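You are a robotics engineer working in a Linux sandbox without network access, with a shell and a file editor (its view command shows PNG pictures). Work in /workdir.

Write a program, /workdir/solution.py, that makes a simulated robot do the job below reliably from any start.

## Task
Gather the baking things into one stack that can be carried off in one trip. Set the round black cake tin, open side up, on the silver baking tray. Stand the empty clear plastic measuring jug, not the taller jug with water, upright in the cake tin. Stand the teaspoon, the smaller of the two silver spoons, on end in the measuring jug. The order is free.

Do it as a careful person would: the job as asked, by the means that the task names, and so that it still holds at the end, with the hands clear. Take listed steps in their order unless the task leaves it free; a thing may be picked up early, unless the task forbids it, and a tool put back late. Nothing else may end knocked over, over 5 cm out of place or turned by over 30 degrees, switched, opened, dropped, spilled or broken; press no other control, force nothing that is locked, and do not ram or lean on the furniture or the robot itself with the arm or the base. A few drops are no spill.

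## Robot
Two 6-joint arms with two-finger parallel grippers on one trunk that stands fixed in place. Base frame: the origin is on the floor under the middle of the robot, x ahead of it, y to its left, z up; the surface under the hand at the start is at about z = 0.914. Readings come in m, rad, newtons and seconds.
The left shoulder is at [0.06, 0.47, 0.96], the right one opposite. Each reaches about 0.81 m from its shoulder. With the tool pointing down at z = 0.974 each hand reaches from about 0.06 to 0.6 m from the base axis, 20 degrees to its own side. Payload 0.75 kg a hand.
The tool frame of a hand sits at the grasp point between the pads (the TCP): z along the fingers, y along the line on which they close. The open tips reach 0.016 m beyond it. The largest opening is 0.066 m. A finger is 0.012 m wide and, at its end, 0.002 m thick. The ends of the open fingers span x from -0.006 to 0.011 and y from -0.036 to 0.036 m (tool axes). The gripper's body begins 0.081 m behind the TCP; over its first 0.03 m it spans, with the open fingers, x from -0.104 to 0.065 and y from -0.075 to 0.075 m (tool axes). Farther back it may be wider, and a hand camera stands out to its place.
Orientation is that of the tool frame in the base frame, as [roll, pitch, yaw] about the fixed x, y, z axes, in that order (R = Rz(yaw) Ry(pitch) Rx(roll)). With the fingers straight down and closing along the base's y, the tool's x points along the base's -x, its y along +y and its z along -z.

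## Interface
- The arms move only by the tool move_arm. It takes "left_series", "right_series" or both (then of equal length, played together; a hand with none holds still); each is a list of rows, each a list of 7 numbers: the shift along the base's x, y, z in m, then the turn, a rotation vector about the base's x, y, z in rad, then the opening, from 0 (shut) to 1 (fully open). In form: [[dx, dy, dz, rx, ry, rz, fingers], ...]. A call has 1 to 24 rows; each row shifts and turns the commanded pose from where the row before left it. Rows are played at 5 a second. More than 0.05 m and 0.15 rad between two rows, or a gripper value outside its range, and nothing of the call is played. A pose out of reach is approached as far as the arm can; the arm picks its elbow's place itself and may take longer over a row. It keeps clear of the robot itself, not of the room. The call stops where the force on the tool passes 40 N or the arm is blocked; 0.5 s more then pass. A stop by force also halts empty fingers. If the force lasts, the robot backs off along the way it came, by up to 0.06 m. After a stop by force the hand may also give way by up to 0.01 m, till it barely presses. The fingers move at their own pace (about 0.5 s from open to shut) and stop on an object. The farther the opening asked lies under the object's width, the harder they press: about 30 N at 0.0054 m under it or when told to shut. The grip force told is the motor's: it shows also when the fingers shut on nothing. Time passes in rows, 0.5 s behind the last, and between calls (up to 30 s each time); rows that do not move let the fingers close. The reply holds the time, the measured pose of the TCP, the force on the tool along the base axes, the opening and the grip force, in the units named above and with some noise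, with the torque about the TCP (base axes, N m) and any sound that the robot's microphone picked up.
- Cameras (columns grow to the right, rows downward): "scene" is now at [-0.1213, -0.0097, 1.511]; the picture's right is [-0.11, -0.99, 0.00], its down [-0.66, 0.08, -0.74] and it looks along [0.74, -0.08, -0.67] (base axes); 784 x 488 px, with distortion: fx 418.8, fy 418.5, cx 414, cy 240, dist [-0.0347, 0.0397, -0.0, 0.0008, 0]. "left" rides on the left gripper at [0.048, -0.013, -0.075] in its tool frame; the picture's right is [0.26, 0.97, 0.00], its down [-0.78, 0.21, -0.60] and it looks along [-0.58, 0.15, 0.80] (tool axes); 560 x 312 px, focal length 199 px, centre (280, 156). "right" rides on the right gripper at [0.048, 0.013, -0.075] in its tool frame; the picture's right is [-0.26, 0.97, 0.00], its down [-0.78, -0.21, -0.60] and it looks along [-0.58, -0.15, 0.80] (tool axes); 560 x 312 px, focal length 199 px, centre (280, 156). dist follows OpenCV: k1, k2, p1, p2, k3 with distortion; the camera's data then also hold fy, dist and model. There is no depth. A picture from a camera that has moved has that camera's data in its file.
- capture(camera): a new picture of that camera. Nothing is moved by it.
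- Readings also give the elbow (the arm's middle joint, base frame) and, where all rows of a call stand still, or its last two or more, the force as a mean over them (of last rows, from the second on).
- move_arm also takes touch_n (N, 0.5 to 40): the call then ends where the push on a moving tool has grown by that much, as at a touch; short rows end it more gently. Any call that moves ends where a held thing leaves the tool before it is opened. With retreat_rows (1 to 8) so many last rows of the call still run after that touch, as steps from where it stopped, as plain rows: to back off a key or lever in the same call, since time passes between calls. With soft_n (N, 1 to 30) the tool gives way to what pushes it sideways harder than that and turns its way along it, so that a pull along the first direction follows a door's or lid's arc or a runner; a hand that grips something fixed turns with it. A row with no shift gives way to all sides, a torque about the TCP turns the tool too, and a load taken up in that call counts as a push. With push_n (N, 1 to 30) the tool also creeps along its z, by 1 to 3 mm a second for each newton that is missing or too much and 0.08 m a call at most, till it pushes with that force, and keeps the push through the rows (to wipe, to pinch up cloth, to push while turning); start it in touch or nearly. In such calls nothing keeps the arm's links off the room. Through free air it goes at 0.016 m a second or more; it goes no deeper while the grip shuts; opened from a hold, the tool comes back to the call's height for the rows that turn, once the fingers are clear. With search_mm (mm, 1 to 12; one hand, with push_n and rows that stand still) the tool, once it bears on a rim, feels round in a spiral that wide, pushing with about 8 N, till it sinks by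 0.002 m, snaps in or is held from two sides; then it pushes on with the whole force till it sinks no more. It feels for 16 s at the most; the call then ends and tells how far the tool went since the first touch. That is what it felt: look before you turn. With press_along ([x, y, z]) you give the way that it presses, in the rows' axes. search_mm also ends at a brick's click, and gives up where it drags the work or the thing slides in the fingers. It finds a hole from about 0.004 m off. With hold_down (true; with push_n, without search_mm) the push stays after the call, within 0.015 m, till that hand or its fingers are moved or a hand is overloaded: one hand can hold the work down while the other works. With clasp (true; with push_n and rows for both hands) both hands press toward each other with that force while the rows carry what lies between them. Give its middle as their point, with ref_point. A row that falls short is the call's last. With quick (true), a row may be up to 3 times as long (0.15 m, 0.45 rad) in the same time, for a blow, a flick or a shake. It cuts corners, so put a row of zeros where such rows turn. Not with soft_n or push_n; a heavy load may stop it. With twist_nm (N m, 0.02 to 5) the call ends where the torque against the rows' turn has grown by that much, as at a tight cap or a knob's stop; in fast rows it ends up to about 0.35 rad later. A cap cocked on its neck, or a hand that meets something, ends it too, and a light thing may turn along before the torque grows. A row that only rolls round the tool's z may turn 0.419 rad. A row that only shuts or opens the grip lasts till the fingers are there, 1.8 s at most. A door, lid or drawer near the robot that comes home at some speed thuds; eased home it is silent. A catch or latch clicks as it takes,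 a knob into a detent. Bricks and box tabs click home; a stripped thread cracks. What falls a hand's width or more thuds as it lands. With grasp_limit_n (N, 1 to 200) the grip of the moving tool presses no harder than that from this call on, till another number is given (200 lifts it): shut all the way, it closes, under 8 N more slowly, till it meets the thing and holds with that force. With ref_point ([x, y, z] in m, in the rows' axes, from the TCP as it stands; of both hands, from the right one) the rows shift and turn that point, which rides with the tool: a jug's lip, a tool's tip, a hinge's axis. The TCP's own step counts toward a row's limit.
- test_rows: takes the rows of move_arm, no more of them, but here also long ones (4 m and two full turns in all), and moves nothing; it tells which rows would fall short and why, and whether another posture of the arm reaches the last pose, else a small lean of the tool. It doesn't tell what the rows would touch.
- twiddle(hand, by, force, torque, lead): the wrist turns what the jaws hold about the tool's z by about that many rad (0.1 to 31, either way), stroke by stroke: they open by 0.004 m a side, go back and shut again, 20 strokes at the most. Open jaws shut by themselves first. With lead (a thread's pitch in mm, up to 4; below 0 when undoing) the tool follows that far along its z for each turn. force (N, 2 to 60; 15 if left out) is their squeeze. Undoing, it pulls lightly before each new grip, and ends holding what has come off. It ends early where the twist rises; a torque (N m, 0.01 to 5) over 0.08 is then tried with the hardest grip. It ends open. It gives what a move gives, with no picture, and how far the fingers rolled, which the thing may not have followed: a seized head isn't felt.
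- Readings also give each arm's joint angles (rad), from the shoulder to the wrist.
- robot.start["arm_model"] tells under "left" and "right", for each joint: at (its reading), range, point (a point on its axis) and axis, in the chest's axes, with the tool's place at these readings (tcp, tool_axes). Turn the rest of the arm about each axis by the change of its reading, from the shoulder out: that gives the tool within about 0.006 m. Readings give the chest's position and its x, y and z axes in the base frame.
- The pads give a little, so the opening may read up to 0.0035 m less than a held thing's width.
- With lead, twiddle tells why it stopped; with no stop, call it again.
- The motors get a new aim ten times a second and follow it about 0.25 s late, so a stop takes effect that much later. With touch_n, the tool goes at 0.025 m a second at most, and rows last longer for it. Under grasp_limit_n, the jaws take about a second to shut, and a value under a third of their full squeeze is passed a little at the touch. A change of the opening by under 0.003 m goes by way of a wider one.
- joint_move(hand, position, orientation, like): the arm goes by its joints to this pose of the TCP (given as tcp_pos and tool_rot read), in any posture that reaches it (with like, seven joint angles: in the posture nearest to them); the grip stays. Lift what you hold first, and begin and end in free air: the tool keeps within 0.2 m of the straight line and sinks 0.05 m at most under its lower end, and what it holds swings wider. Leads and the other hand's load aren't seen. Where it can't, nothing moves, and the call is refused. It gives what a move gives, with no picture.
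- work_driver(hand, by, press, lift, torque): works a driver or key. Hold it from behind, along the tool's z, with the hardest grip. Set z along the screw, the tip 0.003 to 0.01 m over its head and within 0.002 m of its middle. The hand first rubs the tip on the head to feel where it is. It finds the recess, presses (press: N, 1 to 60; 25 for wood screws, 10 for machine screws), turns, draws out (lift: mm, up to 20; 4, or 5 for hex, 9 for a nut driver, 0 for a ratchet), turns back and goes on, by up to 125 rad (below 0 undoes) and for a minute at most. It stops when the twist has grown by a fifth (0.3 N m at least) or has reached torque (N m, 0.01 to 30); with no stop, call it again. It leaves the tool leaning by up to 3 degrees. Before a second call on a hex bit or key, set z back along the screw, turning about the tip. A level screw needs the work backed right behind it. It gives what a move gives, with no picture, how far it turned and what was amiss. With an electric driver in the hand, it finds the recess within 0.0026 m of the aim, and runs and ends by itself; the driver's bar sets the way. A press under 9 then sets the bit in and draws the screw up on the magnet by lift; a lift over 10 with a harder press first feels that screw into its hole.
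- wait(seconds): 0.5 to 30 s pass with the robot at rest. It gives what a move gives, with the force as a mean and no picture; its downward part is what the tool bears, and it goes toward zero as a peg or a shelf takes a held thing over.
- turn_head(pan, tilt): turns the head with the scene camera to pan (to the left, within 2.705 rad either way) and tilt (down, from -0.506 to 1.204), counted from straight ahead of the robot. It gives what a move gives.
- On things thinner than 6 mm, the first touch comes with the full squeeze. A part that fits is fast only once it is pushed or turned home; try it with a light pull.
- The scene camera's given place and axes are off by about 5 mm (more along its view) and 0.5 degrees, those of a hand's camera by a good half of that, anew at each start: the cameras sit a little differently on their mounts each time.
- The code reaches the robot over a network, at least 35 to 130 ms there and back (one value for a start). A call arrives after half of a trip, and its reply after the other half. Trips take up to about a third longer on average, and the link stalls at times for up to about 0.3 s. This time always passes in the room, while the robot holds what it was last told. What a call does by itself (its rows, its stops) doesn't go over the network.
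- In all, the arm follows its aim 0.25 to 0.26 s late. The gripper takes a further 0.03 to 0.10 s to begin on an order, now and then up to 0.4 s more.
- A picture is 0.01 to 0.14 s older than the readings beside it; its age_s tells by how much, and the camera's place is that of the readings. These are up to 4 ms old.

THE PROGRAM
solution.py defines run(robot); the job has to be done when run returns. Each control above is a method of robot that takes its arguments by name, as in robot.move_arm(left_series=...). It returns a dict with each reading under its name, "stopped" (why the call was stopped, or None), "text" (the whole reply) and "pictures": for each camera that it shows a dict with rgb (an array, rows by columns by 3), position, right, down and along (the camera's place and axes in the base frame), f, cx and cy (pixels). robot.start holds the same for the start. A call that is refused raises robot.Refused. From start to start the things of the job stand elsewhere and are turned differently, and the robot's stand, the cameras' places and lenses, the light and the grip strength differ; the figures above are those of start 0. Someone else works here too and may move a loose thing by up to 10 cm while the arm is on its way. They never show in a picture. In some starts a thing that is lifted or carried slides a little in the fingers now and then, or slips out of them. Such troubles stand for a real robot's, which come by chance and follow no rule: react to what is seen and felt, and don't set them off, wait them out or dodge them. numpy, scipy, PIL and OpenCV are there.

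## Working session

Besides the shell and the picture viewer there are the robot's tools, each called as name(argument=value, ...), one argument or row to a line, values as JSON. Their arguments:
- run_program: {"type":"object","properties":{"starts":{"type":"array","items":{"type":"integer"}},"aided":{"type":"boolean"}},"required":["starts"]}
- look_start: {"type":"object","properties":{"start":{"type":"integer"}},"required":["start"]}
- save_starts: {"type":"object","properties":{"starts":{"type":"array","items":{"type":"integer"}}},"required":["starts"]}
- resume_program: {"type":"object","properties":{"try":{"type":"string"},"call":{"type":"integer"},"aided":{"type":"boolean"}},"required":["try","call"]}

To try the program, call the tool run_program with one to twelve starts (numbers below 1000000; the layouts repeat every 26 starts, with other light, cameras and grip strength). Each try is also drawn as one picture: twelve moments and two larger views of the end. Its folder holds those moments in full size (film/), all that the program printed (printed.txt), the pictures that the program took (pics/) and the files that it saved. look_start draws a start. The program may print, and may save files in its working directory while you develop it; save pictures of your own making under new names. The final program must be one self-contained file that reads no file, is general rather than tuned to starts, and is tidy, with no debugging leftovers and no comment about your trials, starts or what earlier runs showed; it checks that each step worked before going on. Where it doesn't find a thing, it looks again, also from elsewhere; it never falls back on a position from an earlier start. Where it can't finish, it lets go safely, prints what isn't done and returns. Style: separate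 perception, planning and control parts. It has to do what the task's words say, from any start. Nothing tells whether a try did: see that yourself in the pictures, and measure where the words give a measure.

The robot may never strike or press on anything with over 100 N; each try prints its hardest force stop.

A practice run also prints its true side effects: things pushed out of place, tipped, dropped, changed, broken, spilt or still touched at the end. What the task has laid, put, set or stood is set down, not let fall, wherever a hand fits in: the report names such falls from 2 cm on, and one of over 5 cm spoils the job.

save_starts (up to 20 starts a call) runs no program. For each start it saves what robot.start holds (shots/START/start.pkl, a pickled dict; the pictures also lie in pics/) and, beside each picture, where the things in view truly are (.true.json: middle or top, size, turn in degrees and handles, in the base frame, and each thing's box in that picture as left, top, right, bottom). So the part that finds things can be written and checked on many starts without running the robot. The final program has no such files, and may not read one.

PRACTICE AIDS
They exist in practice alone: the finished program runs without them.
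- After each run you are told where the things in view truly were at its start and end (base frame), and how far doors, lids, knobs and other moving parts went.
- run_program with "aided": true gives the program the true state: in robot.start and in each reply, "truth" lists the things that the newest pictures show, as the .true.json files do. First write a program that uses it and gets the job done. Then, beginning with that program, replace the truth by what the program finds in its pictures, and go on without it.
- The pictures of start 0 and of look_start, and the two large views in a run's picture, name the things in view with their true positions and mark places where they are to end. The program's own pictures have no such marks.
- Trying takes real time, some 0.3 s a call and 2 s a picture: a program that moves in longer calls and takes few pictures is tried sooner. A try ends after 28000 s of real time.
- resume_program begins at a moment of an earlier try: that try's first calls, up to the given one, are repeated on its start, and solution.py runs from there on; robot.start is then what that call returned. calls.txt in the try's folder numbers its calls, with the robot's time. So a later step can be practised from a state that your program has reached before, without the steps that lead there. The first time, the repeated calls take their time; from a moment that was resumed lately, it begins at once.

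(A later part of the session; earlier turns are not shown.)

```bash
cd /workdir && cat build.sh && wc -l src/*.py dev/*.py && cat src/a_base.py src/b_shapes.py
```

```text
#!/bin/sh
cd /workdir; cat src/*.py > solution.py; [ "$1" = final ] || cat dev/z_debug.py >> solution.py; python3 -m py_compile solution.py
   90 src/a_base.py
  117 src/b_shapes.py
  273 src/c_percep.py
  254 src/d_plan.py
   96 src/e_control.py
  136 src/f_task.py
   17 dev/summ.py
   15 dev/t1.py
   10 dev/t2.py
   21 dev/t3.py
   30 dev/t4.py
   11 dev/t5.py
   15 dev/t6.py
   12 dev/t7.py
   21 dev/t8.py
   15 dev/util.py
   69 dev/z_debug.py
 1202 total
"""Stacks the cake tin on the baking tray, the measuring jug in the tin and the teaspoon in the jug."""
import copy
from collections import namedtuple

import numpy as np
import cv2
from scipy import ndimage
from scipy.spatial.transform import Rotation, Slerp

COUNTER_Z = 0.914
WORK_AREA = ((0.18, 0.88), (-0.66, 0.72))
UP = np.array([0.0, 0.0, 1.0])


# ============================== geometry ==============================

def turn(rotvec):
    return Rotation.from_rotvec(rotvec).as_matrix()


def about(axis, angle):
    """Rotation matrices about a coordinate axis (0, 1 or 2) for one angle or many."""
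    return turn(np.multiply.outer(angle, np.eye(3)[axis]))


def rotvec_of(matrix):
    return Rotation.from_matrix(matrix).as_rotvec()


def length(v):
    return np.linalg.norm(v, axis=-1)


def unit(v):
    return v / length(v)[..., None]


def wrap(angle):
    return (angle + np.pi) % (2 * np.pi) - np.pi


def level(angle):
    """Horizontal unit vectors at the given bearings."""
    return np.stack([np.cos(angle), np.sin(angle), np.zeros(np.shape(angle))], -1)


def bearing(v):
    return np.arctan2(v[..., 1], v[..., 0])


def flat(v):
    return v * [1.0, 1.0, 0.0]


def grid(*axes):
    return np.stack(np.meshgrid(*axes, indexing="ij"), -1).reshape(-1, len(axes))


class Place:
    """A position with axes; for a thing that was seen, also how well its shape matched the picture."""

    def __init__(self, position, axes=None, match=0.0):
        self.position = np.array(position, float)
        self.axes = np.eye(3) if axes is None else axes
        self.match = match

    @property
    def yaw(self):
        return bearing(self.axes[:, 0])

    @property
    def tilt(self):
        return np.arccos(np.clip(self.axes[2, 2], -1, 1))

    def to_base(self, points):
        return self.position + np.asarray(points) @ self.axes.T

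    def to_own(self, points):
        return (np.asarray(points) - self.position) @ self.axes

    def shifted(self, shift):
        return Place(self.position + shift, self.axes, self.match)

    def relative(self, other):
        """The other place in this one's axes."""
        return Place(self.to_own(other.position), self.axes.T @ other.axes)

    def carrying(self, relative):
        """The inverse of relative."""
        return Place(self.to_base(relative.position), self.axes @ relative.axes)


# ============================== shapes ==============================
# A thing's own origin is the middle of its foot. A tint weighs the log colour channels so that
# the thing is brighter than the counter. An outline is given, for each eye point in own axes, as
# points, tangents, inward directions and visibility.

PALE = (-0.7, 0.0, 1.0)
DARK = (-1.0, 0.0, 0.5)


class Vessel:
    """An open, round, slightly tapered vessel."""

    def __init__(self, name, foot, top, rim, height, floor, clear):
        self.name, self.foot, self.top, self.rim = name, foot, top, rim
        self.height, self.floor, self.clear = height, floor, clear
        self.taper = (top - foot) / height
        self.tint = PALE if clear else DARK

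    def radius(self, z):
        return self.foot + self.taper * z

    def outline(self, eyes, n):
        eyes = eyes[:, None, :]
        facing = bearing(eyes)
        near_half = np.arccos(np.clip(self.radius(eyes[..., 2]) / np.maximum(length(flat(eyes)), 1e-6), -1, 1))
        around = np.linspace(-np.pi, np.pi, n, endpoint=False)
        out = level(facing + around)
        near = np.abs(around) < near_half
        rim_seen = np.abs(np.abs(around) - near_half) > 0.25 if self.clear else ~near
        parts = [(self.rim * out + self.height * UP, np.cross(UP, out), -UP - self.taper * out, rim_seen),
                 (self.foot * out + 0.003 * UP, np.cross(UP, out), UP + self.taper * out, near)]
        z = np.linspace(0.1, 0.9, n // 4 if self.clear else n // 10)[:, None] * self.height
        for side in (-1, 1):
            out = level(facing + side * near_half) + np.zeros_like(z)
            seen = np.broadcast_to(near_half > 0.3, out.shape[:2])
            parts.append((self.radius(z) * out + z * UP, UP + self.taper * out, -out, seen))
        return [np.concatenate(column, 1) for column in zip(*parts)]

    def hull(self):
        out = level(np.linspace(0, 2 * np.pi, 32))
        return np.concatenate([self.foot * out, self.rim * out + self.height * UP])


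class Tray:
    """A shallow rectangle with round corners, its long side along x."""
    name, tint = "baking tray", PALE
    half, corner, height, floor = np.array([0.195, 0.135]), 0.02, 0.017, 0.004

    def outline(self, eyes, n):
        points, inward = [], []
        for out in level(np.arange(4) * np.pi / 2):
            along = np.cross(UP, out)
            span = np.abs(along[:2]) @ self.half - self.corner
            for s in np.linspace(-span, span, n // 4):
                points.append(out * (np.abs(out[:2]) @ self.half) + s * along + self.height * UP)
                inward.append(-out)
        columns = (np.array(points), np.cross(UP, inward), np.array(inward), np.ones(len(points), bool))
        return [np.broadcast_to(c, (len(eyes),) + c.shape) for c in columns]

    def hull(self):
        return grid([-self.half[0], self.half[0]], [-self.half[1], self.half[1]], [0.0, self.height])


class Spoon:
    """A spoon lying along x with its bowl at +x; scale 1 is the teaspoon."""
    name = "teaspoon"

    def __init__(self, scale=1.0):
        self.scale = scale
        self.half_length = 0.07 * scale

    def arch(self, x):
        return self.scale * np.interp(x / self.scale, [-0.07, -0.05, 0.012, 0.028, 0.07], [0.003, 0.002, 0.012, 0.007, 0.008])

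    def pattern(self, spacing, blur):
        """Points on and around the spoon, and how much of it a blurred picture shows at each."""
        border = 0.01 + 2 * blur
        rows = int((0.015 * self.scale + border) / spacing)
        x, y = grid(np.arange(-self.half_length - border, self.half_length + border, spacing),
                    np.arange(-rows, rows + 1) * spacing).T / self.scale
        handle = np.maximum(np.abs(y) - np.interp(x, [-0.05, 0.01], [0.004, 0.0026]), np.abs(x + 0.02) - 0.05)
        u, v = (x - 0.047) / 0.023, y / 0.0145
        oval = np.hypot(u, v) + 1e-6
        bowl = (oval - 1) * oval / (np.hypot(u / 0.023, v / 0.0145) + 1e-4)
        outside = np.minimum(handle, bowl) * self.scale
        points = np.stack([x * self.scale, y * self.scale, self.arch(x * self.scale)], -1)
        keep = outside < border
        return points[keep], 0.5 - 0.5 * np.tanh(outside[keep] / (1.2 * blur))


TIN = Vessel("cake tin", foot=0.100, top=0.102, rim=0.105, height=0.074, floor=0.004, clear=False)
JUG = Vessel("measuring jug", foot=0.0497, top=0.060, rim=0.059, height=0.145, floor=0.004, clear=True)
JUG_HANDLE = np.array([[0.066, 0, 0.132], [0.074, 0, 0.132], [0.082, 0, 0.132], [0.091, 0, 0.127]]
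                      + [[0.096 - 0.005 * s, 0, 0.114 - 0.082 * s] for s in np.linspace(0, 1, 12)])
JUG_HANDLE_SECTION = (0.0045, 0.011)
TRAY = Tray()
TEASPOON, BIG_SPOON = Spoon(), Spoon(1.35)

MAX_OPENING = 0.066
TIP_REACH = 0.016


def finger_corners(side, width):
    """Corners of one finger in tool axes."""
    return np.array([[0.002 + sign * x, side * (width / 2 + y), z]
                     for z, x, thick in ((0.018, 0.005, 0.003), (-0.042, 0.028, 0.028), (-0.06, 0.022, 0.028))
                     for sign in (-1, 1) for y in (0, thick)])


# The gripper behind its fingers, as groups of points in tool axes: rails, camera, bracket and wrist.
GRIPPER_BODY = [grid([-0.03, 0.0, 0.026], np.linspace(-0.075, 0.075, 7), [-0.07, -0.095]),
                np.concatenate([grid([0.026, 0.04, 0.062], [-0.022, 0, 0.022], [-0.078]), grid([0.05], [-0.022, 0.022], [-0.066])]),
                np.concatenate([grid([x], [-0.025, 0, 0.025], [z]) for x, z in (
                    (-0.04, -0.08), (-0.065, -0.105), (-0.087, -0.099), (-0.108, -0.092), (-0.118, -0.115), (-0.07, -0.132))]),
                grid([-0.036, 0.036], [-0.036, 0.036], np.linspace(-0.11, -0.23, 5))]
```

```bash
cd /workdir && cat src/c_percep.py
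```

```text
# ============================== perception ==============================

class View:
    """A picture with its camera model and a mask of the pixels that nothing is known to hide."""

    def __init__(self, picture):
        self.rgb = np.asarray(picture["rgb"])
        self.position = np.array(picture["position"], float)
        u, _, vt = np.linalg.svd(np.stack([picture["right"], picture["down"], picture["along"]], 1))
        self.axes = u @ vt
        self.focal = np.array([picture["f"], picture.get("fy", picture["f"])], float)
        self.centre = np.array([picture["cx"], picture["cy"]], float) - 0.5
        self.dist = np.array(picture.get("dist", np.zeros(5)), float)
        self.usable = np.zeros(self.rgb.shape[:2], np.uint8)
        self.usable[5:-5, 5:-5] = 1
        self.log = np.log(self.rgb.astype(np.float32) + 10)

    def distort(self, xy):
        k1, k2, p1, p2, k3 = self.dist
        x, y = xy[..., 0], xy[..., 1]
        r2 = np.minimum(x * x + y * y, 3.0)
        radial = 1 + r2 * (k1 + r2 * (k2 + r2 * k3))
        return np.stack([x * radial + 2 * p1 * x * y + p2 * (r2 + 2 * x * x),
                         y * radial + 2 * p2 * x * y + p1 * (r2 + 2 * y * y)], -1)

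    def project(self, points):
        local = (np.asarray(points) - self.position) @ self.axes
        xy = np.clip(local[..., :2] / np.maximum(local[..., 2:], 1e-3), -20, 20)
        return self.distort(xy) * self.focal + self.centre

    def scale(self, point):
        """Pixels per metre at a point."""
        return self.focal[0] / max((point - self.position) @ self.axes[:, 2], 0.03)

    def tinted(self, tint):
        return self.log @ np.array(tint, np.float32)

    def without(self, solids, margin):
        """A copy in which the given convex solids, grown by margin pixels, are masked out."""
        hidden = np.zeros_like(self.usable)
        for corners in solids:
            ahead = corners[(corners - self.position) @ self.axes[:, 2] > 0.005]
            if len(ahead) > 2:
                cv2.fillConvexPoly(hidden, cv2.convexHull(np.round(self.project(ahead)).astype(np.int32)), 1)
        view = copy.copy(self)
        view.usable = self.usable * (cv2.dilate(hidden, np.ones((2 * margin + 1,) * 2, np.uint8)) == 0)
        return view


def sample(image, pixels, order=1):
    return ndimage.map_coordinates(image, [pixels[..., 1], pixels[..., 0]], order=order, mode="nearest")


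def peaks(positions, scores, apart, count):
    """Indices of the best scores that lie some way apart."""
    chosen = []
    for i in np.argsort(-scores)[:3000]:
        if all(length(positions[i] - positions[j]) > apart for j in chosen):
            chosen.append(i)
            if len(chosen) == count:
                break
    return chosen


def area_points(spacing, z, around=None, radius=0.0):
    """A level grid over the work area, or over a disc around a point."""
    if around is None:
        return grid(np.arange(*WORK_AREA[0], spacing), np.arange(*WORK_AREA[1], spacing), [z])
    steps = np.arange(-int(radius / spacing), int(radius / spacing) + 1) * spacing
    offsets = grid(steps, steps, [0.0])
    return flat(around) + z * UP + offsets[length(offsets) <= radius]


def best_of(places):
    return max(places, key=lambda place: place.match)


def outline_samples(view, shape, positions, axes, n):
    """For each position: outline points, their pixels, inward picture normals, visibility and usability."""
    points, tangents, inward, seen = shape.outline((view.position - positions) @ axes, n)
    points = positions[:, None] + points @ axes.T
    pixels = view.project(points)
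    along = view.project(points + 1e-3 * tangents @ axes.T) - pixels
    normals = unit(np.stack([-along[..., 1], along[..., 0]], -1) + 1e-9)
    normals *= np.sign(np.sum(normals * (view.project(points + 1e-3 * inward @ axes.T) - pixels), -1, keepdims=True))
    return points, pixels, normals, seen, seen & (sample(view.usable, pixels, 0) > 0)


def slopes(view, tint, blur):
    image = view.tinted(tint)
    return [blur * ndimage.gaussian_filter(image, blur, order=order) for order in ((0, 1), (1, 0))]


def edge_agreement(slope_images, pixels, normals):
    """1 where the picture rises clearly along the normal, 0 where it is flat or rises another way."""
    slope = np.stack([sample(image, pixels) for image in slope_images], -1)
    return (np.sum(slope * normals, -1) / np.hypot(length(slope), 0.012)) ** 3


def outline_match(view, shape, positions, axes, blur, n=40):
    """How well the picture's edges follow the outline at each of the positions, from -1 to 1."""
    slope_images, scores = slopes(view, shape.tint, blur), []
    for i in range(0, len(positions), 2000):
        _, pixels, normals, seen, usable = outline_samples(view, shape, positions[i:i + 2000], axes, n)
        agreement = edge_agreement(slope_images, pixels, normals)
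        scores.append(np.sum(agreement * usable, 1) / np.maximum(usable.sum(1), 0.6 * seen.sum(1)))
    return np.concatenate(scores)


def fit_outline(view, shape, guess, spread, prior=None, pivot=None, reaches=(6, 4, 3, 2, 2)):
    """Moves guess onto the picture's edges. Spread tells how far it may shift, and turn about pivot, from prior."""
    prior = prior or guess
    pivot = prior.position if pivot is None else pivot
    image = ndimage.gaussian_filter(view.tinted(shape.tint), 0.7)
    stiffness = np.asarray(spread, float) ** -2

    def placed(x):
        swing = turn(x[3:])
        return Place(pivot + swing @ (prior.position - pivot) + x[:3], swing @ prior.axes)

    x = np.concatenate([np.zeros(3), rotvec_of(guess.axes @ prior.axes.T)])
    x[:3] = guess.position - placed(x).position
    for reach in reaches:
        place = placed(x)
        points, pixels, normals, _, usable = outline_samples(view, shape, place.position[None], place.axes, 100)
        own, pixels, normals = place.to_own(points[usable]), pixels[usable], normals[usable]
        if len(own) < 12:
            return place
        steps = np.arange(-reach, reach + 0.01, 0.2)
        profiles = sample(image, pixels[:, None] + steps[:, None] * normals[:, None])
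        rise = ndimage.gaussian_filter1d(np.gradient(profiles, 0.2, axis=1), 2.5, axis=1)
        best = np.argmax(rise * np.exp(-0.5 * (steps / reach) ** 2), 1)
        strength = np.clip(rise[np.arange(len(best)), best] / 0.04, 0, 1) * (best > 0) * (best < len(steps) - 1)
        jacobian = np.stack([np.sum((view.project(placed(x + 1e-4 * e).to_base(own)) - pixels) * normals, -1) / 1e-4
                             for e in np.eye(6)], 1)
        change = np.zeros(6)
        for tolerance in np.array([1.0, 0.6, 0.35, 0.3]) * reach:
            weight = 0.45 * strength / (1 + ((steps[best] - jacobian @ change) / tolerance) ** 2) ** 2
            change = np.linalg.solve(jacobian.T @ (weight[:, None] * jacobian) + np.diag(stiffness),
                                     jacobian.T @ (weight * steps[best]) - stiffness * x)
        x = x + change
    place = placed(x)
    place.match = outline_match(view, shape, place.position[None], place.axes, 1.0, 100)[0]
    return place


STANDING = (0.05, 0.05, 0.004, 0.005, 0.005, 0.3)


def find_vessel(view, vessel, z=COUNTER_Z, around=None, radius=0.0):
    """The best match for a vessel that stands upright at height z."""
    positions = area_points(0.01 if around is None else 0.006, z, around, radius)
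    scores = outline_match(view, vessel, positions, np.eye(3), 1.8)
    fit = best_of(fit_outline(view, vessel, Place(positions[i]), STANDING) for i in peaks(positions, scores, 0.02, 5))
    return Place(fit.position, match=fit.match)


def find_tray(view, around=None, radius=0.0):
    positions = area_points(0.02, COUNTER_Z, around, radius)
    yaws = np.radians(np.arange(-90, 90, 7.5))
    scores = np.array([outline_match(view, TRAY, positions, about(2, yaw), 3.0, 32) for yaw in yaws])
    guesses = [Place(positions[i], about(2, yaws[np.argmax(scores[:, i])])) for i in peaks(positions, scores.max(0), 0.025, 6)]
    return best_of(fit_outline(view, TRAY, guess, STANDING, reaches=(10, 7, 5, 3, 2, 2)) for guess in guesses)


def sight_vessel(view, vessel, expected, tcp):
    """Finds a vessel in a hand camera's view, in the frame in which that arm reads its own pose."""
    across = np.linalg.svd((expected.position + UP * vessel.height / 2 - view.position)[None])[2][1:]
    steps = np.linspace(-0.05, 0.05, 21)
    positions = expected.position + grid(steps, steps) @ across
    scores = outline_match(view, vessel, positions, expected.axes, 2.5)
    return best_of(fit_outline(view, vessel, Place(positions[i], expected.axes), (0.03, 0.03, 0.008, 0.05, 0.05, 0.01),
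                               expected, tcp, (9, 6, 4, 3, 2, 2)) for i in peaks(positions, scores, 0.012, 4))


HANDLE_YAWS = np.radians(np.arange(-180, 180, 2.0))


def handle_evidence(view, jug):
    """For each of HANDLE_YAWS, how clearly the view shows both edges of the jug's handle there."""
    axes = jug.axes @ about(2, HANDLE_YAWS - jug.yaw)
    tangent = unit(np.gradient(JUG_HANDLE, axis=0))
    centre = jug.position + np.einsum("mij,nj->mni", axes, JUG_HANDLE)
    thin = np.einsum("mij,nj->mni", axes, np.cross(tangent, [0, 1, 0]))
    across = unit(np.cross(np.einsum("mij,nj->mni", axes, tangent), centre - view.position))
    half = np.hypot(JUG_HANDLE_SECTION[0] * np.sum(across * thin, -1), JUG_HANDLE_SECTION[1] * np.sum(across * axes[:, None, :, 1], -1))
    slope_images, sides = slopes(view, PALE, 1.0), []
    for side in (-1, 1):
        pixels = view.project(centre + side * half[..., None] * across)
        agreement = edge_agreement(slope_images, pixels, unit(view.project(centre) - pixels + 1e-9))
        sides.append(np.mean(agreement * sample(view.usable, pixels, 0), 1))
    return np.minimum(*sides)


def glitter(view, scale, blur):
    """How much each pixel differs from its surroundings, as polished cutlery does, from 0 to 1."""
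    window = int(np.clip(0.07 * scale, 15, 151)) // 2 * 2 + 1
    difference = view.log - np.log(cv2.medianBlur(np.ascontiguousarray(view.rgb), window).astype(np.float32) + 10)
    pale, light = difference @ np.array(PALE, np.float32), difference[..., 1]
    standing_out = np.maximum(np.abs(pale) / 0.16, np.maximum(light / 0.25, (-light - 0.2) / 0.3))
    return ndimage.gaussian_filter(np.clip(standing_out, 0, 1) ** 2, max(blur * scale, 0.5))


def spoon_match(view, image, pattern, positions, axes):
    """Correlation of a glitter image with the spoon's pattern, for each position and its axes."""
    points, wanted = pattern
    scores = []
    for i in range(0, len(positions), 500):
        pixels = view.project(positions[i:i + 500, None] + points @ axes[i:i + 500].transpose(0, 2, 1))
        weight = sample(view.usable, pixels, 0) + 1e-6
        share = weight.mean(1)
        weight /= weight.sum(1, keepdims=True)
        seen = sample(image, pixels)
        seen = seen - np.sum(weight * seen, 1, keepdims=True)
        model = wanted - np.sum(weight * wanted, 1, keepdims=True)
        spread = np.sqrt((np.sum(weight * seen ** 2, 1) + 0.04 ** 2) * np.sum(weight * model ** 2, 1))
        scores.append(np.sum(weight * seen * model, 1) / spread * np.minimum(1, share / 0.45))
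    return np.concatenate(scores)


def climb(score, steps, rounds):
    """Pattern search from zero for the parameters that score best; score rates rows of parameters."""
    moves = grid(*[[0.0, -s, s] if s else [0.0] for s in steps])
    x, value = np.zeros(len(steps)), 0.0
    for _ in range(6 * rounds):
        values = score(x + moves)
        best = np.argmax(values)
        x, value = x + moves[best], values[best]
        if best == 0:
            moves, rounds = moves / 2, rounds - 1
            if not rounds:
                break
    return x, value


def fit_spoon(view, image, spoon, guess, blur, free_depth=False):
    """Slides and turns a lying spoon onto the picture; with free_depth, its size tells its distance."""
    pattern = spoon.pattern(max(blur, 0.0015), blur)
    ray = unit(guess.position - view.position)

    def poses(x):
        return guess.position + x[:, :2] @ guess.axes.T[:2] + x[:, 3:] * ray, about(2, x[:, 2]) @ guess.axes

    def score(x):
        return spoon_match(view, image, pattern, *poses(x)) - 0.01 * (x[:, 3] / 0.01) ** 2

    x, match = climb(score, (0.004, 0.002, 0.04, 0.004 if free_depth else 0), 3)
    position, axes = poses(x[None])
    return Place(position[0], axes[0], match)


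def find_teaspoon(view, around=None, radius=0.0):
    """The best match for a lying spoon, leaving out those that the bigger spoon's shape explains better."""
    bowl = np.array([0.047, 0.0, 0.008])
    sites = area_points(0.006, COUNTER_Z + bowl[2], around, radius)
    scale = view.scale(sites.mean(0))
    image = glitter(view, scale, 0.003)
    ring = level(np.arange(12) * np.pi / 6)
    inner, outer = (sample(image, view.project(sites[:, None] + r * ring)).mean(1) for r in (0.007, 0.03))
    sites = sites[peaks(sites, (inner - outer) * sample(view.usable, view.project(sites), 0), 0.007, 150)]
    yaws = np.radians(np.arange(0, 360, 6))
    axes = about(2, np.tile(yaws, len(sites)))
    positions = np.repeat(sites, len(yaws), 0) - axes @ bowl
    scores = spoon_match(view, image, TEASPOON.pattern(0.005, 0.003), positions, axes)
    blur = max(0.8 / scale, 0.001)
    image, found = glitter(view, scale, blur), []
    for i in peaks(positions, scores, 0.015, 6):
        small = fit_spoon(view, image, TEASPOON, Place(positions[i], axes[i]), blur)
        big = fit_spoon(view, image, BIG_SPOON, small.shifted(-0.018 * small.axes[:, 0]), blur)
        found.append(small if small.match > big.match else Place(small.position, small.axes))
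    return best_of(found)
```

```bash
cd /workdir && cat src/d_plan.py
```

```text
# ============================== planning ==============================

class Setback(Exception):
    """A step did not go as planned; the scene has to be looked at afresh."""


def tool_axes(heading, lean=0.0, bank=0.0):
    """Fingers down and camera toward heading; lean swings the fingers that way, bank to the left of it."""
    return about(2, heading) @ about(0, bank) @ about(1, -np.asarray(lean)) @ np.diag([-1.0, 1.0, -1.0])


def apply(axes, vectors):
    return np.einsum("...ij,...j->...i", axes, vectors)


def gripper_points(width):
    """Points on the fingers and on the body of the gripper, in tool axes."""
    edges = np.concatenate([finger_corners(side, width).reshape(3, 4, 3) for side in (-1, 1)], 1)
    fingers = np.concatenate([edges[0] + s * (edges[1] - edges[0]) for s in np.linspace(0, 1, 7)] + [edges[2]])
    return fingers, np.concatenate(GRIPPER_BODY)


def riding(positions, axes, points):
    """Where points given in tool axes lie for each tool pose."""
    return positions[..., None, :] + points @ np.swapaxes(axes, -1, -2)


class Kinematics:
    """Closed-form model of one arm. A posture is the swivel, the slopes of upper arm and forearm,
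    and the twist, bend and roll of the wrist."""

    def __init__(self, start, side):
        model = start["arm_model"][side]
        joints = np.array(model["point"])
        self.shoulder = joints[1] + np.array(start["chest position"])
        self.upper, self.fore = length(joints[3] - joints[1]), length(joints[5] - joints[3])
        self.hand = length(np.array(model["tcp"]) - joints[5])
        self.bend_limit, self.roll_limit = model["range"][5][1], model["range"][6][1]

    def wrist(self, position, axes):
        return position - self.hand * axes[..., 2] - self.shoulder

    def posture(self, position, axes):
        wrist = self.wrist(position, axes)
        a, b, span = self.upper, self.fore, length(wrist)
        rise = np.arcsin(wrist[..., 2] / span)
        upper = rise + np.arccos(np.clip((a * a + span * span - b * b) / (2 * a * span), -1, 1))
        fore = rise - np.arccos(np.clip((b * b + span * span - a * a) / (2 * b * span), -1, 1))
        m = np.swapaxes(about(2, bearing(wrist)) @ about(1, np.pi / 2 - fore), -1, -2) @ axes
        return np.stack([bearing(wrist), upper, fore, bearing(m[..., 2]), np.arccos(np.clip(m[..., 2, 2], -1, 1)),
                         np.arctan2(m[..., 2, 1], -m[..., 2, 0])], -1)

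    def pose(self, posture):
        swivel, upper, fore, twist, bend, roll = np.moveaxis(posture, -1, 0)
        axes = about(2, swivel) @ about(1, np.pi / 2 - fore) @ about(2, twist) @ about(1, bend) @ about(2, roll)
        out = self.upper * np.cos(upper) + self.fore * np.cos(fore)
        up = self.upper * np.sin(upper) + self.fore * np.sin(fore)
        return self.shoulder + out[..., None] * level(swivel) + up[..., None] * UP + self.hand * axes[..., 2], axes

    def strain(self, position, axes):
        """0 for a pose well inside the arm's ranges, 1 at the edge of what it can do."""
        wrist = self.wrist(position, axes)
        twist, bend, roll = np.moveaxis(self.posture(position, axes)[..., 3:], -1, 0)
        bend_limit = self.bend_limit - 0.45 * np.clip(-np.cos(roll), 0, 1)  # the bracket meets the forearm
        return np.maximum(0, np.max([
            (length(wrist) - self.upper - self.fore + 0.04) / 0.034, (0.15 - length(flat(wrist))) / 0.08,
            (bend - bend_limit + 0.3) / 0.23, (0.45 - bend) / 0.3,
            (np.abs(roll) - self.roll_limit + 0.2) / 0.13, (np.abs(twist) - 2.0) / 0.7], 0))

    def solids(self, tool, width):
        """Convex solids that cover the arm, for masking it out of pictures."""
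        swivel, upper = self.posture(tool.position, tool.axes)[:2]
        elbow = self.shoulder + self.upper * (np.cos(upper) * level(swivel) + np.sin(upper) * UP)
        wrist = self.shoulder + self.wrist(tool.position, tool.axes)
        ball = 0.05 * unit(grid(*[[-1, 1e-6, 1]] * 3))
        links = [np.concatenate([a + ball, b + ball]) for a, b in ((self.shoulder, elbow), (elbow, wrist))]
        return links + [tool.to_base(part) for part in GRIPPER_BODY + [finger_corners(side, width) for side in (-1, 1)]]


def effort(strain):
    return strain ** 2 + 20 * np.maximum(strain - 1, 0)


def crowding(distance, wanted):
    """Cost of a clearance that is smaller than wanted."""
    return 4 * np.maximum(1 - distance / wanted, 0) ** 2


def solid_distance(own, shape):
    """Distance of points, given in a thing's own axes, from that thing taken as solid."""
    above = own[..., 2] - shape.height
    if shape is TRAY:
        beside = np.max(np.abs(own[..., :2]) - shape.half, -1)
    else:
        beside = length(flat(own)) - shape.rim
    distance = np.hypot(np.maximum(above, 0), np.maximum(beside, 0)) + np.minimum(np.maximum(above, beside), 0)
    return np.minimum(distance, handle_distance(own)) if shape is JUG else distance


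def wall_distance(own, vessel):
    z = np.clip(own[..., 2], 0, vessel.height)
    return np.hypot(length(flat(own)) - vessel.radius(z) + 0.0015, own[..., 2] - z) - 0.0015


def handle_distance(own):
    return length(own - np.clip(own, [0.055, -0.011, 0.025], [0.101, 0.011, 0.137]))


def clearance(points, things):
    """The smallest distance of each set of points from the things, a dict of shapes and their places."""
    distances = [solid_distance(place.to_own(points), shape).min(-1) for shape, place in things.items()]
    return np.min(distances + [np.ones(points.shape[:-2])], 0)


def plan_travel(kin, start, goal, things, carried):
    """Tool poses along a sweep of the joints, arched as far as the gripper and the carried points need."""
    a, b = kin.posture(start.position, start.axes), kin.posture(goal.position, goal.axes)
    s = np.linspace(0, 1, 61)
    arches = np.arange(0, 0.61, 0.05)
    postures = a + s[:, None] * (b - a) + np.multiply.outer(np.outer(arches, np.sin(np.pi * s).clip(0) ** 0.7), [0, 1, 1, 0, 0, 0])
    positions, axes = kin.pose(postures)
    points = riding(positions, axes, np.concatenate([*gripper_points(MAX_OPENING), carried]))
    room = np.minimum(clearance(points, things), points[..., 2].min(-1) - COUNTER_Z - 0.03)
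    wanted = np.minimum(0.045, np.minimum(room[:, :1] + 0.15 * s, room[:, -1:] + 0.15 * s[::-1]))
    best = np.argmin(np.max(wanted - room, 1) + 0.02 * arches)
    return [Place(p, r) for p, r in zip(positions[best], axes[best])]


def plan_rest(kin):
    """A pose out at the arm's own side, where it hides nothing from the scene camera."""
    swivel = 0.6 * np.sign(kin.shoulder[1])
    return Place(kin.shoulder + 0.22 * level(swivel) + 0.25 * UP, tool_axes(swivel, 0.15))


def plan_look(kin, target, distance, things, heading=None, lean=-0.2):
    """A tool pose from which the hand camera sees target just beyond the fingertips."""
    straight = bearing(target - kin.shoulder)
    heading = straight if heading is None else heading
    swing, leans, far = grid(np.radians(np.arange(-180, 180, 10)), np.arange(-0.5, 0.9, 0.05), [0.85, 1.0, 1.15, 1.3]).T
    axes = tool_axes(heading + swing, leans)
    positions = target - apply(axes, np.array([0.048, 0, -0.075]) + np.outer(far * distance, [-0.42, 0, 0.91]))
    points = riding(positions, axes, np.concatenate(gripper_points(MAX_OPENING)))
    room = np.minimum(clearance(points, things), points[..., 2].min(-1) - COUNTER_Z - 0.02)
    best = np.argmin(effort(kin.strain(positions, axes)) + 3 * crowding(room, 0.035)
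                     + 0.5 * swing ** 2 + 2 * (leans - lean) ** 2 + 5 * (far - 1) ** 2)
    return Place(positions[best], axes[best])


def pinch_poses(vessel, depth, around, side, lean):
    """Tool poses, from the vessel's foot, that pinch its wall depth below the rim at the bearing around."""
    heading = around - side * np.pi / 2
    z = vessel.height - depth
    ahead = 0.45 * depth * np.tan(lean)  # centres the leaning pads on the curved wall
    positions = (vessel.radius(z) - 0.001) * level(around) + ahead[..., None] * level(heading) + z * UP
    return positions, tool_axes(heading, lean, -side * np.arctan(vessel.taper))


def tipped(positions, axes, angle):
    """Tool poses swung about the origin so that the fingers point farther up."""
    swing = turn(-np.asarray(angle)[..., None] * unit(flat(axes[..., 1])))
    return apply(swing, positions), swing @ axes


Transfer = namedtuple("Transfer", "grip target tipping")
PINCH_DEPTH = {TIN: 0.026, JUG: 0.017}
PINCH_OPENING = 0.046


def plan_transfer(kin, vessel, source, middle, lift, things):
    """Chooses how to pinch a vessel and how to turn it so that it can be set down centred on middle.
    Gives the tool in the vessel's axes, the vessel's place at the end, and how far to tip it on the way."""
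    depth = PINCH_DEPTH[vessel]
    around, side, lean = grid(np.radians(np.arange(0, 360, 10)), [-1, 1], np.arange(0, 0.95, 0.1)).T
    offsets, axes = pinch_poses(vessel, depth, around, side, lean)
    picks = source.position + offsets
    fingers, body = (riding(picks, axes, part) for part in gripper_points(PINCH_OPENING))
    points = np.concatenate([fingers, body], 1)
    strain = np.max([kin.strain(p, axes) for p in (picks, picks + 0.05 * UP, hover_position(picks, axes, depth))], 0)
    cost = (effort(strain) + 1.5 * lean ** 3 + 0.1 * kin.posture(picks, axes)[:, 5] ** 2
            + crowding(clearance(points, {s: p for s, p in things.items() if s is not vessel}), 0.02)
            + crowding(wall_distance(source.to_own(body), vessel).min(-1), 0.01))
    if vessel is JUG:
        from_spout = np.abs(wrap(around - source.yaw - np.pi))
        cost += (crowding(handle_distance(source.to_own(points)).min(-1), 0.02)
                 + 3 * crowding(from_spout, 1.1) + 3 * crowding(np.pi - from_spout, 1.1))
    pick, swing, tipping = grid(np.argsort(cost)[:150], np.radians(np.arange(-120, 121, 10)), [0, 0.1, 0.2, 0.3] if vessel is JUG else [0]).T
    pick = pick.astype(int)
    # The jug stands off centre, so that body and handle have the same room.
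    feet = middle - (0.024 if vessel is JUG else 0.0) * level(source.yaw + swing)
    low, low_axes = apply(about(2, swing), offsets[pick]), about(2, swing) @ axes[pick]
    high, high_axes = tipped(low, low_axes, tipping)
    far_strain = np.max([kin.strain(feet + low, low_axes), kin.strain(hover_position(feet + low, low_axes, depth), low_axes),
                         kin.strain(feet + high + np.outer(lift + 0.06 * tipping, UP), high_axes)], 0)
    best = np.argmin(cost[pick] + effort(far_strain) + 0.1 * swing ** 2 + 2 * tipping)
    if max(strain[pick[best]], far_strain[best]) > 1.15:
        raise Setback(f"the {vessel.name} or its place is out of reach")
    return Transfer(source.relative(Place(picks[pick[best]], axes[pick[best]])),
                    Place(feet[best], about(2, swing[best]) @ source.axes), tipping[best])


def hover_position(position, axes, depth):
    """The tool drawn back along its fingers until their tips are clear of a rim that was depth above the TCP."""
    return position - axes[..., 2] * (TIP_REACH + (depth + 0.015) / -axes[..., 2:, 2])


def plan_tin_place(tray, shoulders):
    """The middle of the tray, or a little nearer along it where the arms would have to stretch."""
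    nearer = -np.sign(tray.axes[0, 0]) * flat(tray.axes[:, 0])
    stretch = max(length(flat(tray.position - shoulder)) for shoulder in shoulders)
    return tray.position + np.clip(stretch - 0.63, 0, 0.04) * nearer + TRAY.floor * UP


SPOON_OPENING = 0.032
SPOON_GRIP_X = -0.04


def plan_spoon_grip(kin, spoon, things):
    """The tool pose that has its fingertips on the surface, either side of the handle, leaning toward the bowl."""
    skew, lean = grid(np.arange(-0.3, 0.31, 0.05), np.arange(0.2, 0.51, 0.05)).T
    axes = tool_axes(spoon.yaw + np.pi + skew, -lean)
    positions = spoon.to_base([SPOON_GRIP_X, 0, 0.003]) - axes @ [0.001, 0, TIP_REACH]
    fingers, body = (riding(positions, axes, part) for part in gripper_points(SPOON_OPENING))
    strain = np.maximum(kin.strain(positions, axes), kin.strain(positions + 0.035 * UP, axes))
    room = np.minimum(clearance(body, things), clearance(fingers, things) + 0.01)
    best = np.argmin(effort(strain) + 3 * crowding(room, 0.025) + 10 * skew ** 2 - 4 * lean)
    if strain[best] > 1.1 or room[best] < 0.008:
        raise Setback("the teaspoon's handle cannot be reached")
    return Place(positions[best], axes[best])


def plan_insertion(kin, held, jug):
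    """Tool poses above and in the jug for a spoon that lies at held in tool axes."""
    foot = held.to_base([TEASPOON.half_length, 0, 0.008])
    straight = bearing(jug.position - kin.shoulder)
    swing, lean, ahead, gap = grid([-0.4, -0.2, 0, 0.2, 0.4], np.arange(0.2, 1.25, 0.05), np.arange(-0.024, 0.02, 0.006),
                                   np.arange(0.006, 0.04, 0.004)).T
    axes = tool_axes(straight + swing, lean)
    feet = jug.position + ahead[:, None] * level(straight + swing) + np.outer(JUG.floor + gap, UP)
    positions = feet - axes @ foot
    own = jug.to_own(riding(positions, axes, np.concatenate(gripper_points(0.014))))
    room = np.minimum(wall_distance(own, JUG), handle_distance(own)).min(-1)
    room = np.minimum(room, JUG.top - 0.014 - length(flat(own[:, 0])))
    slant = np.arcsin(np.sum((axes @ held.axes[:, 0]) * level(straight + swing), -1))
    strain = kin.strain(positions, axes)
    best = np.argmin(effort(strain) + 3 * crowding(room, 0.011) + gap / 0.01 + swing ** 2 + 8 * (slant + 0.25) ** 2 + (ahead / 0.025) ** 2)
    if strain[best] > 1.15 or room[best] < 0.002:
        raise Setback("the teaspoon cannot be brought into the jug")
    tipping = np.arange(0, 0.8, 0.05)
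    high, high_axes = tipped(positions[best] - feet[best], axes[best], tipping)
    high = high + flat(feet[best]) + (jug.position[2] + JUG.height + 0.025) * UP
    first = np.argmin(effort(kin.strain(high, high_axes)) + tipping)
    return Place(high[first], high_axes[first]), Place(positions[best], axes[best])
```

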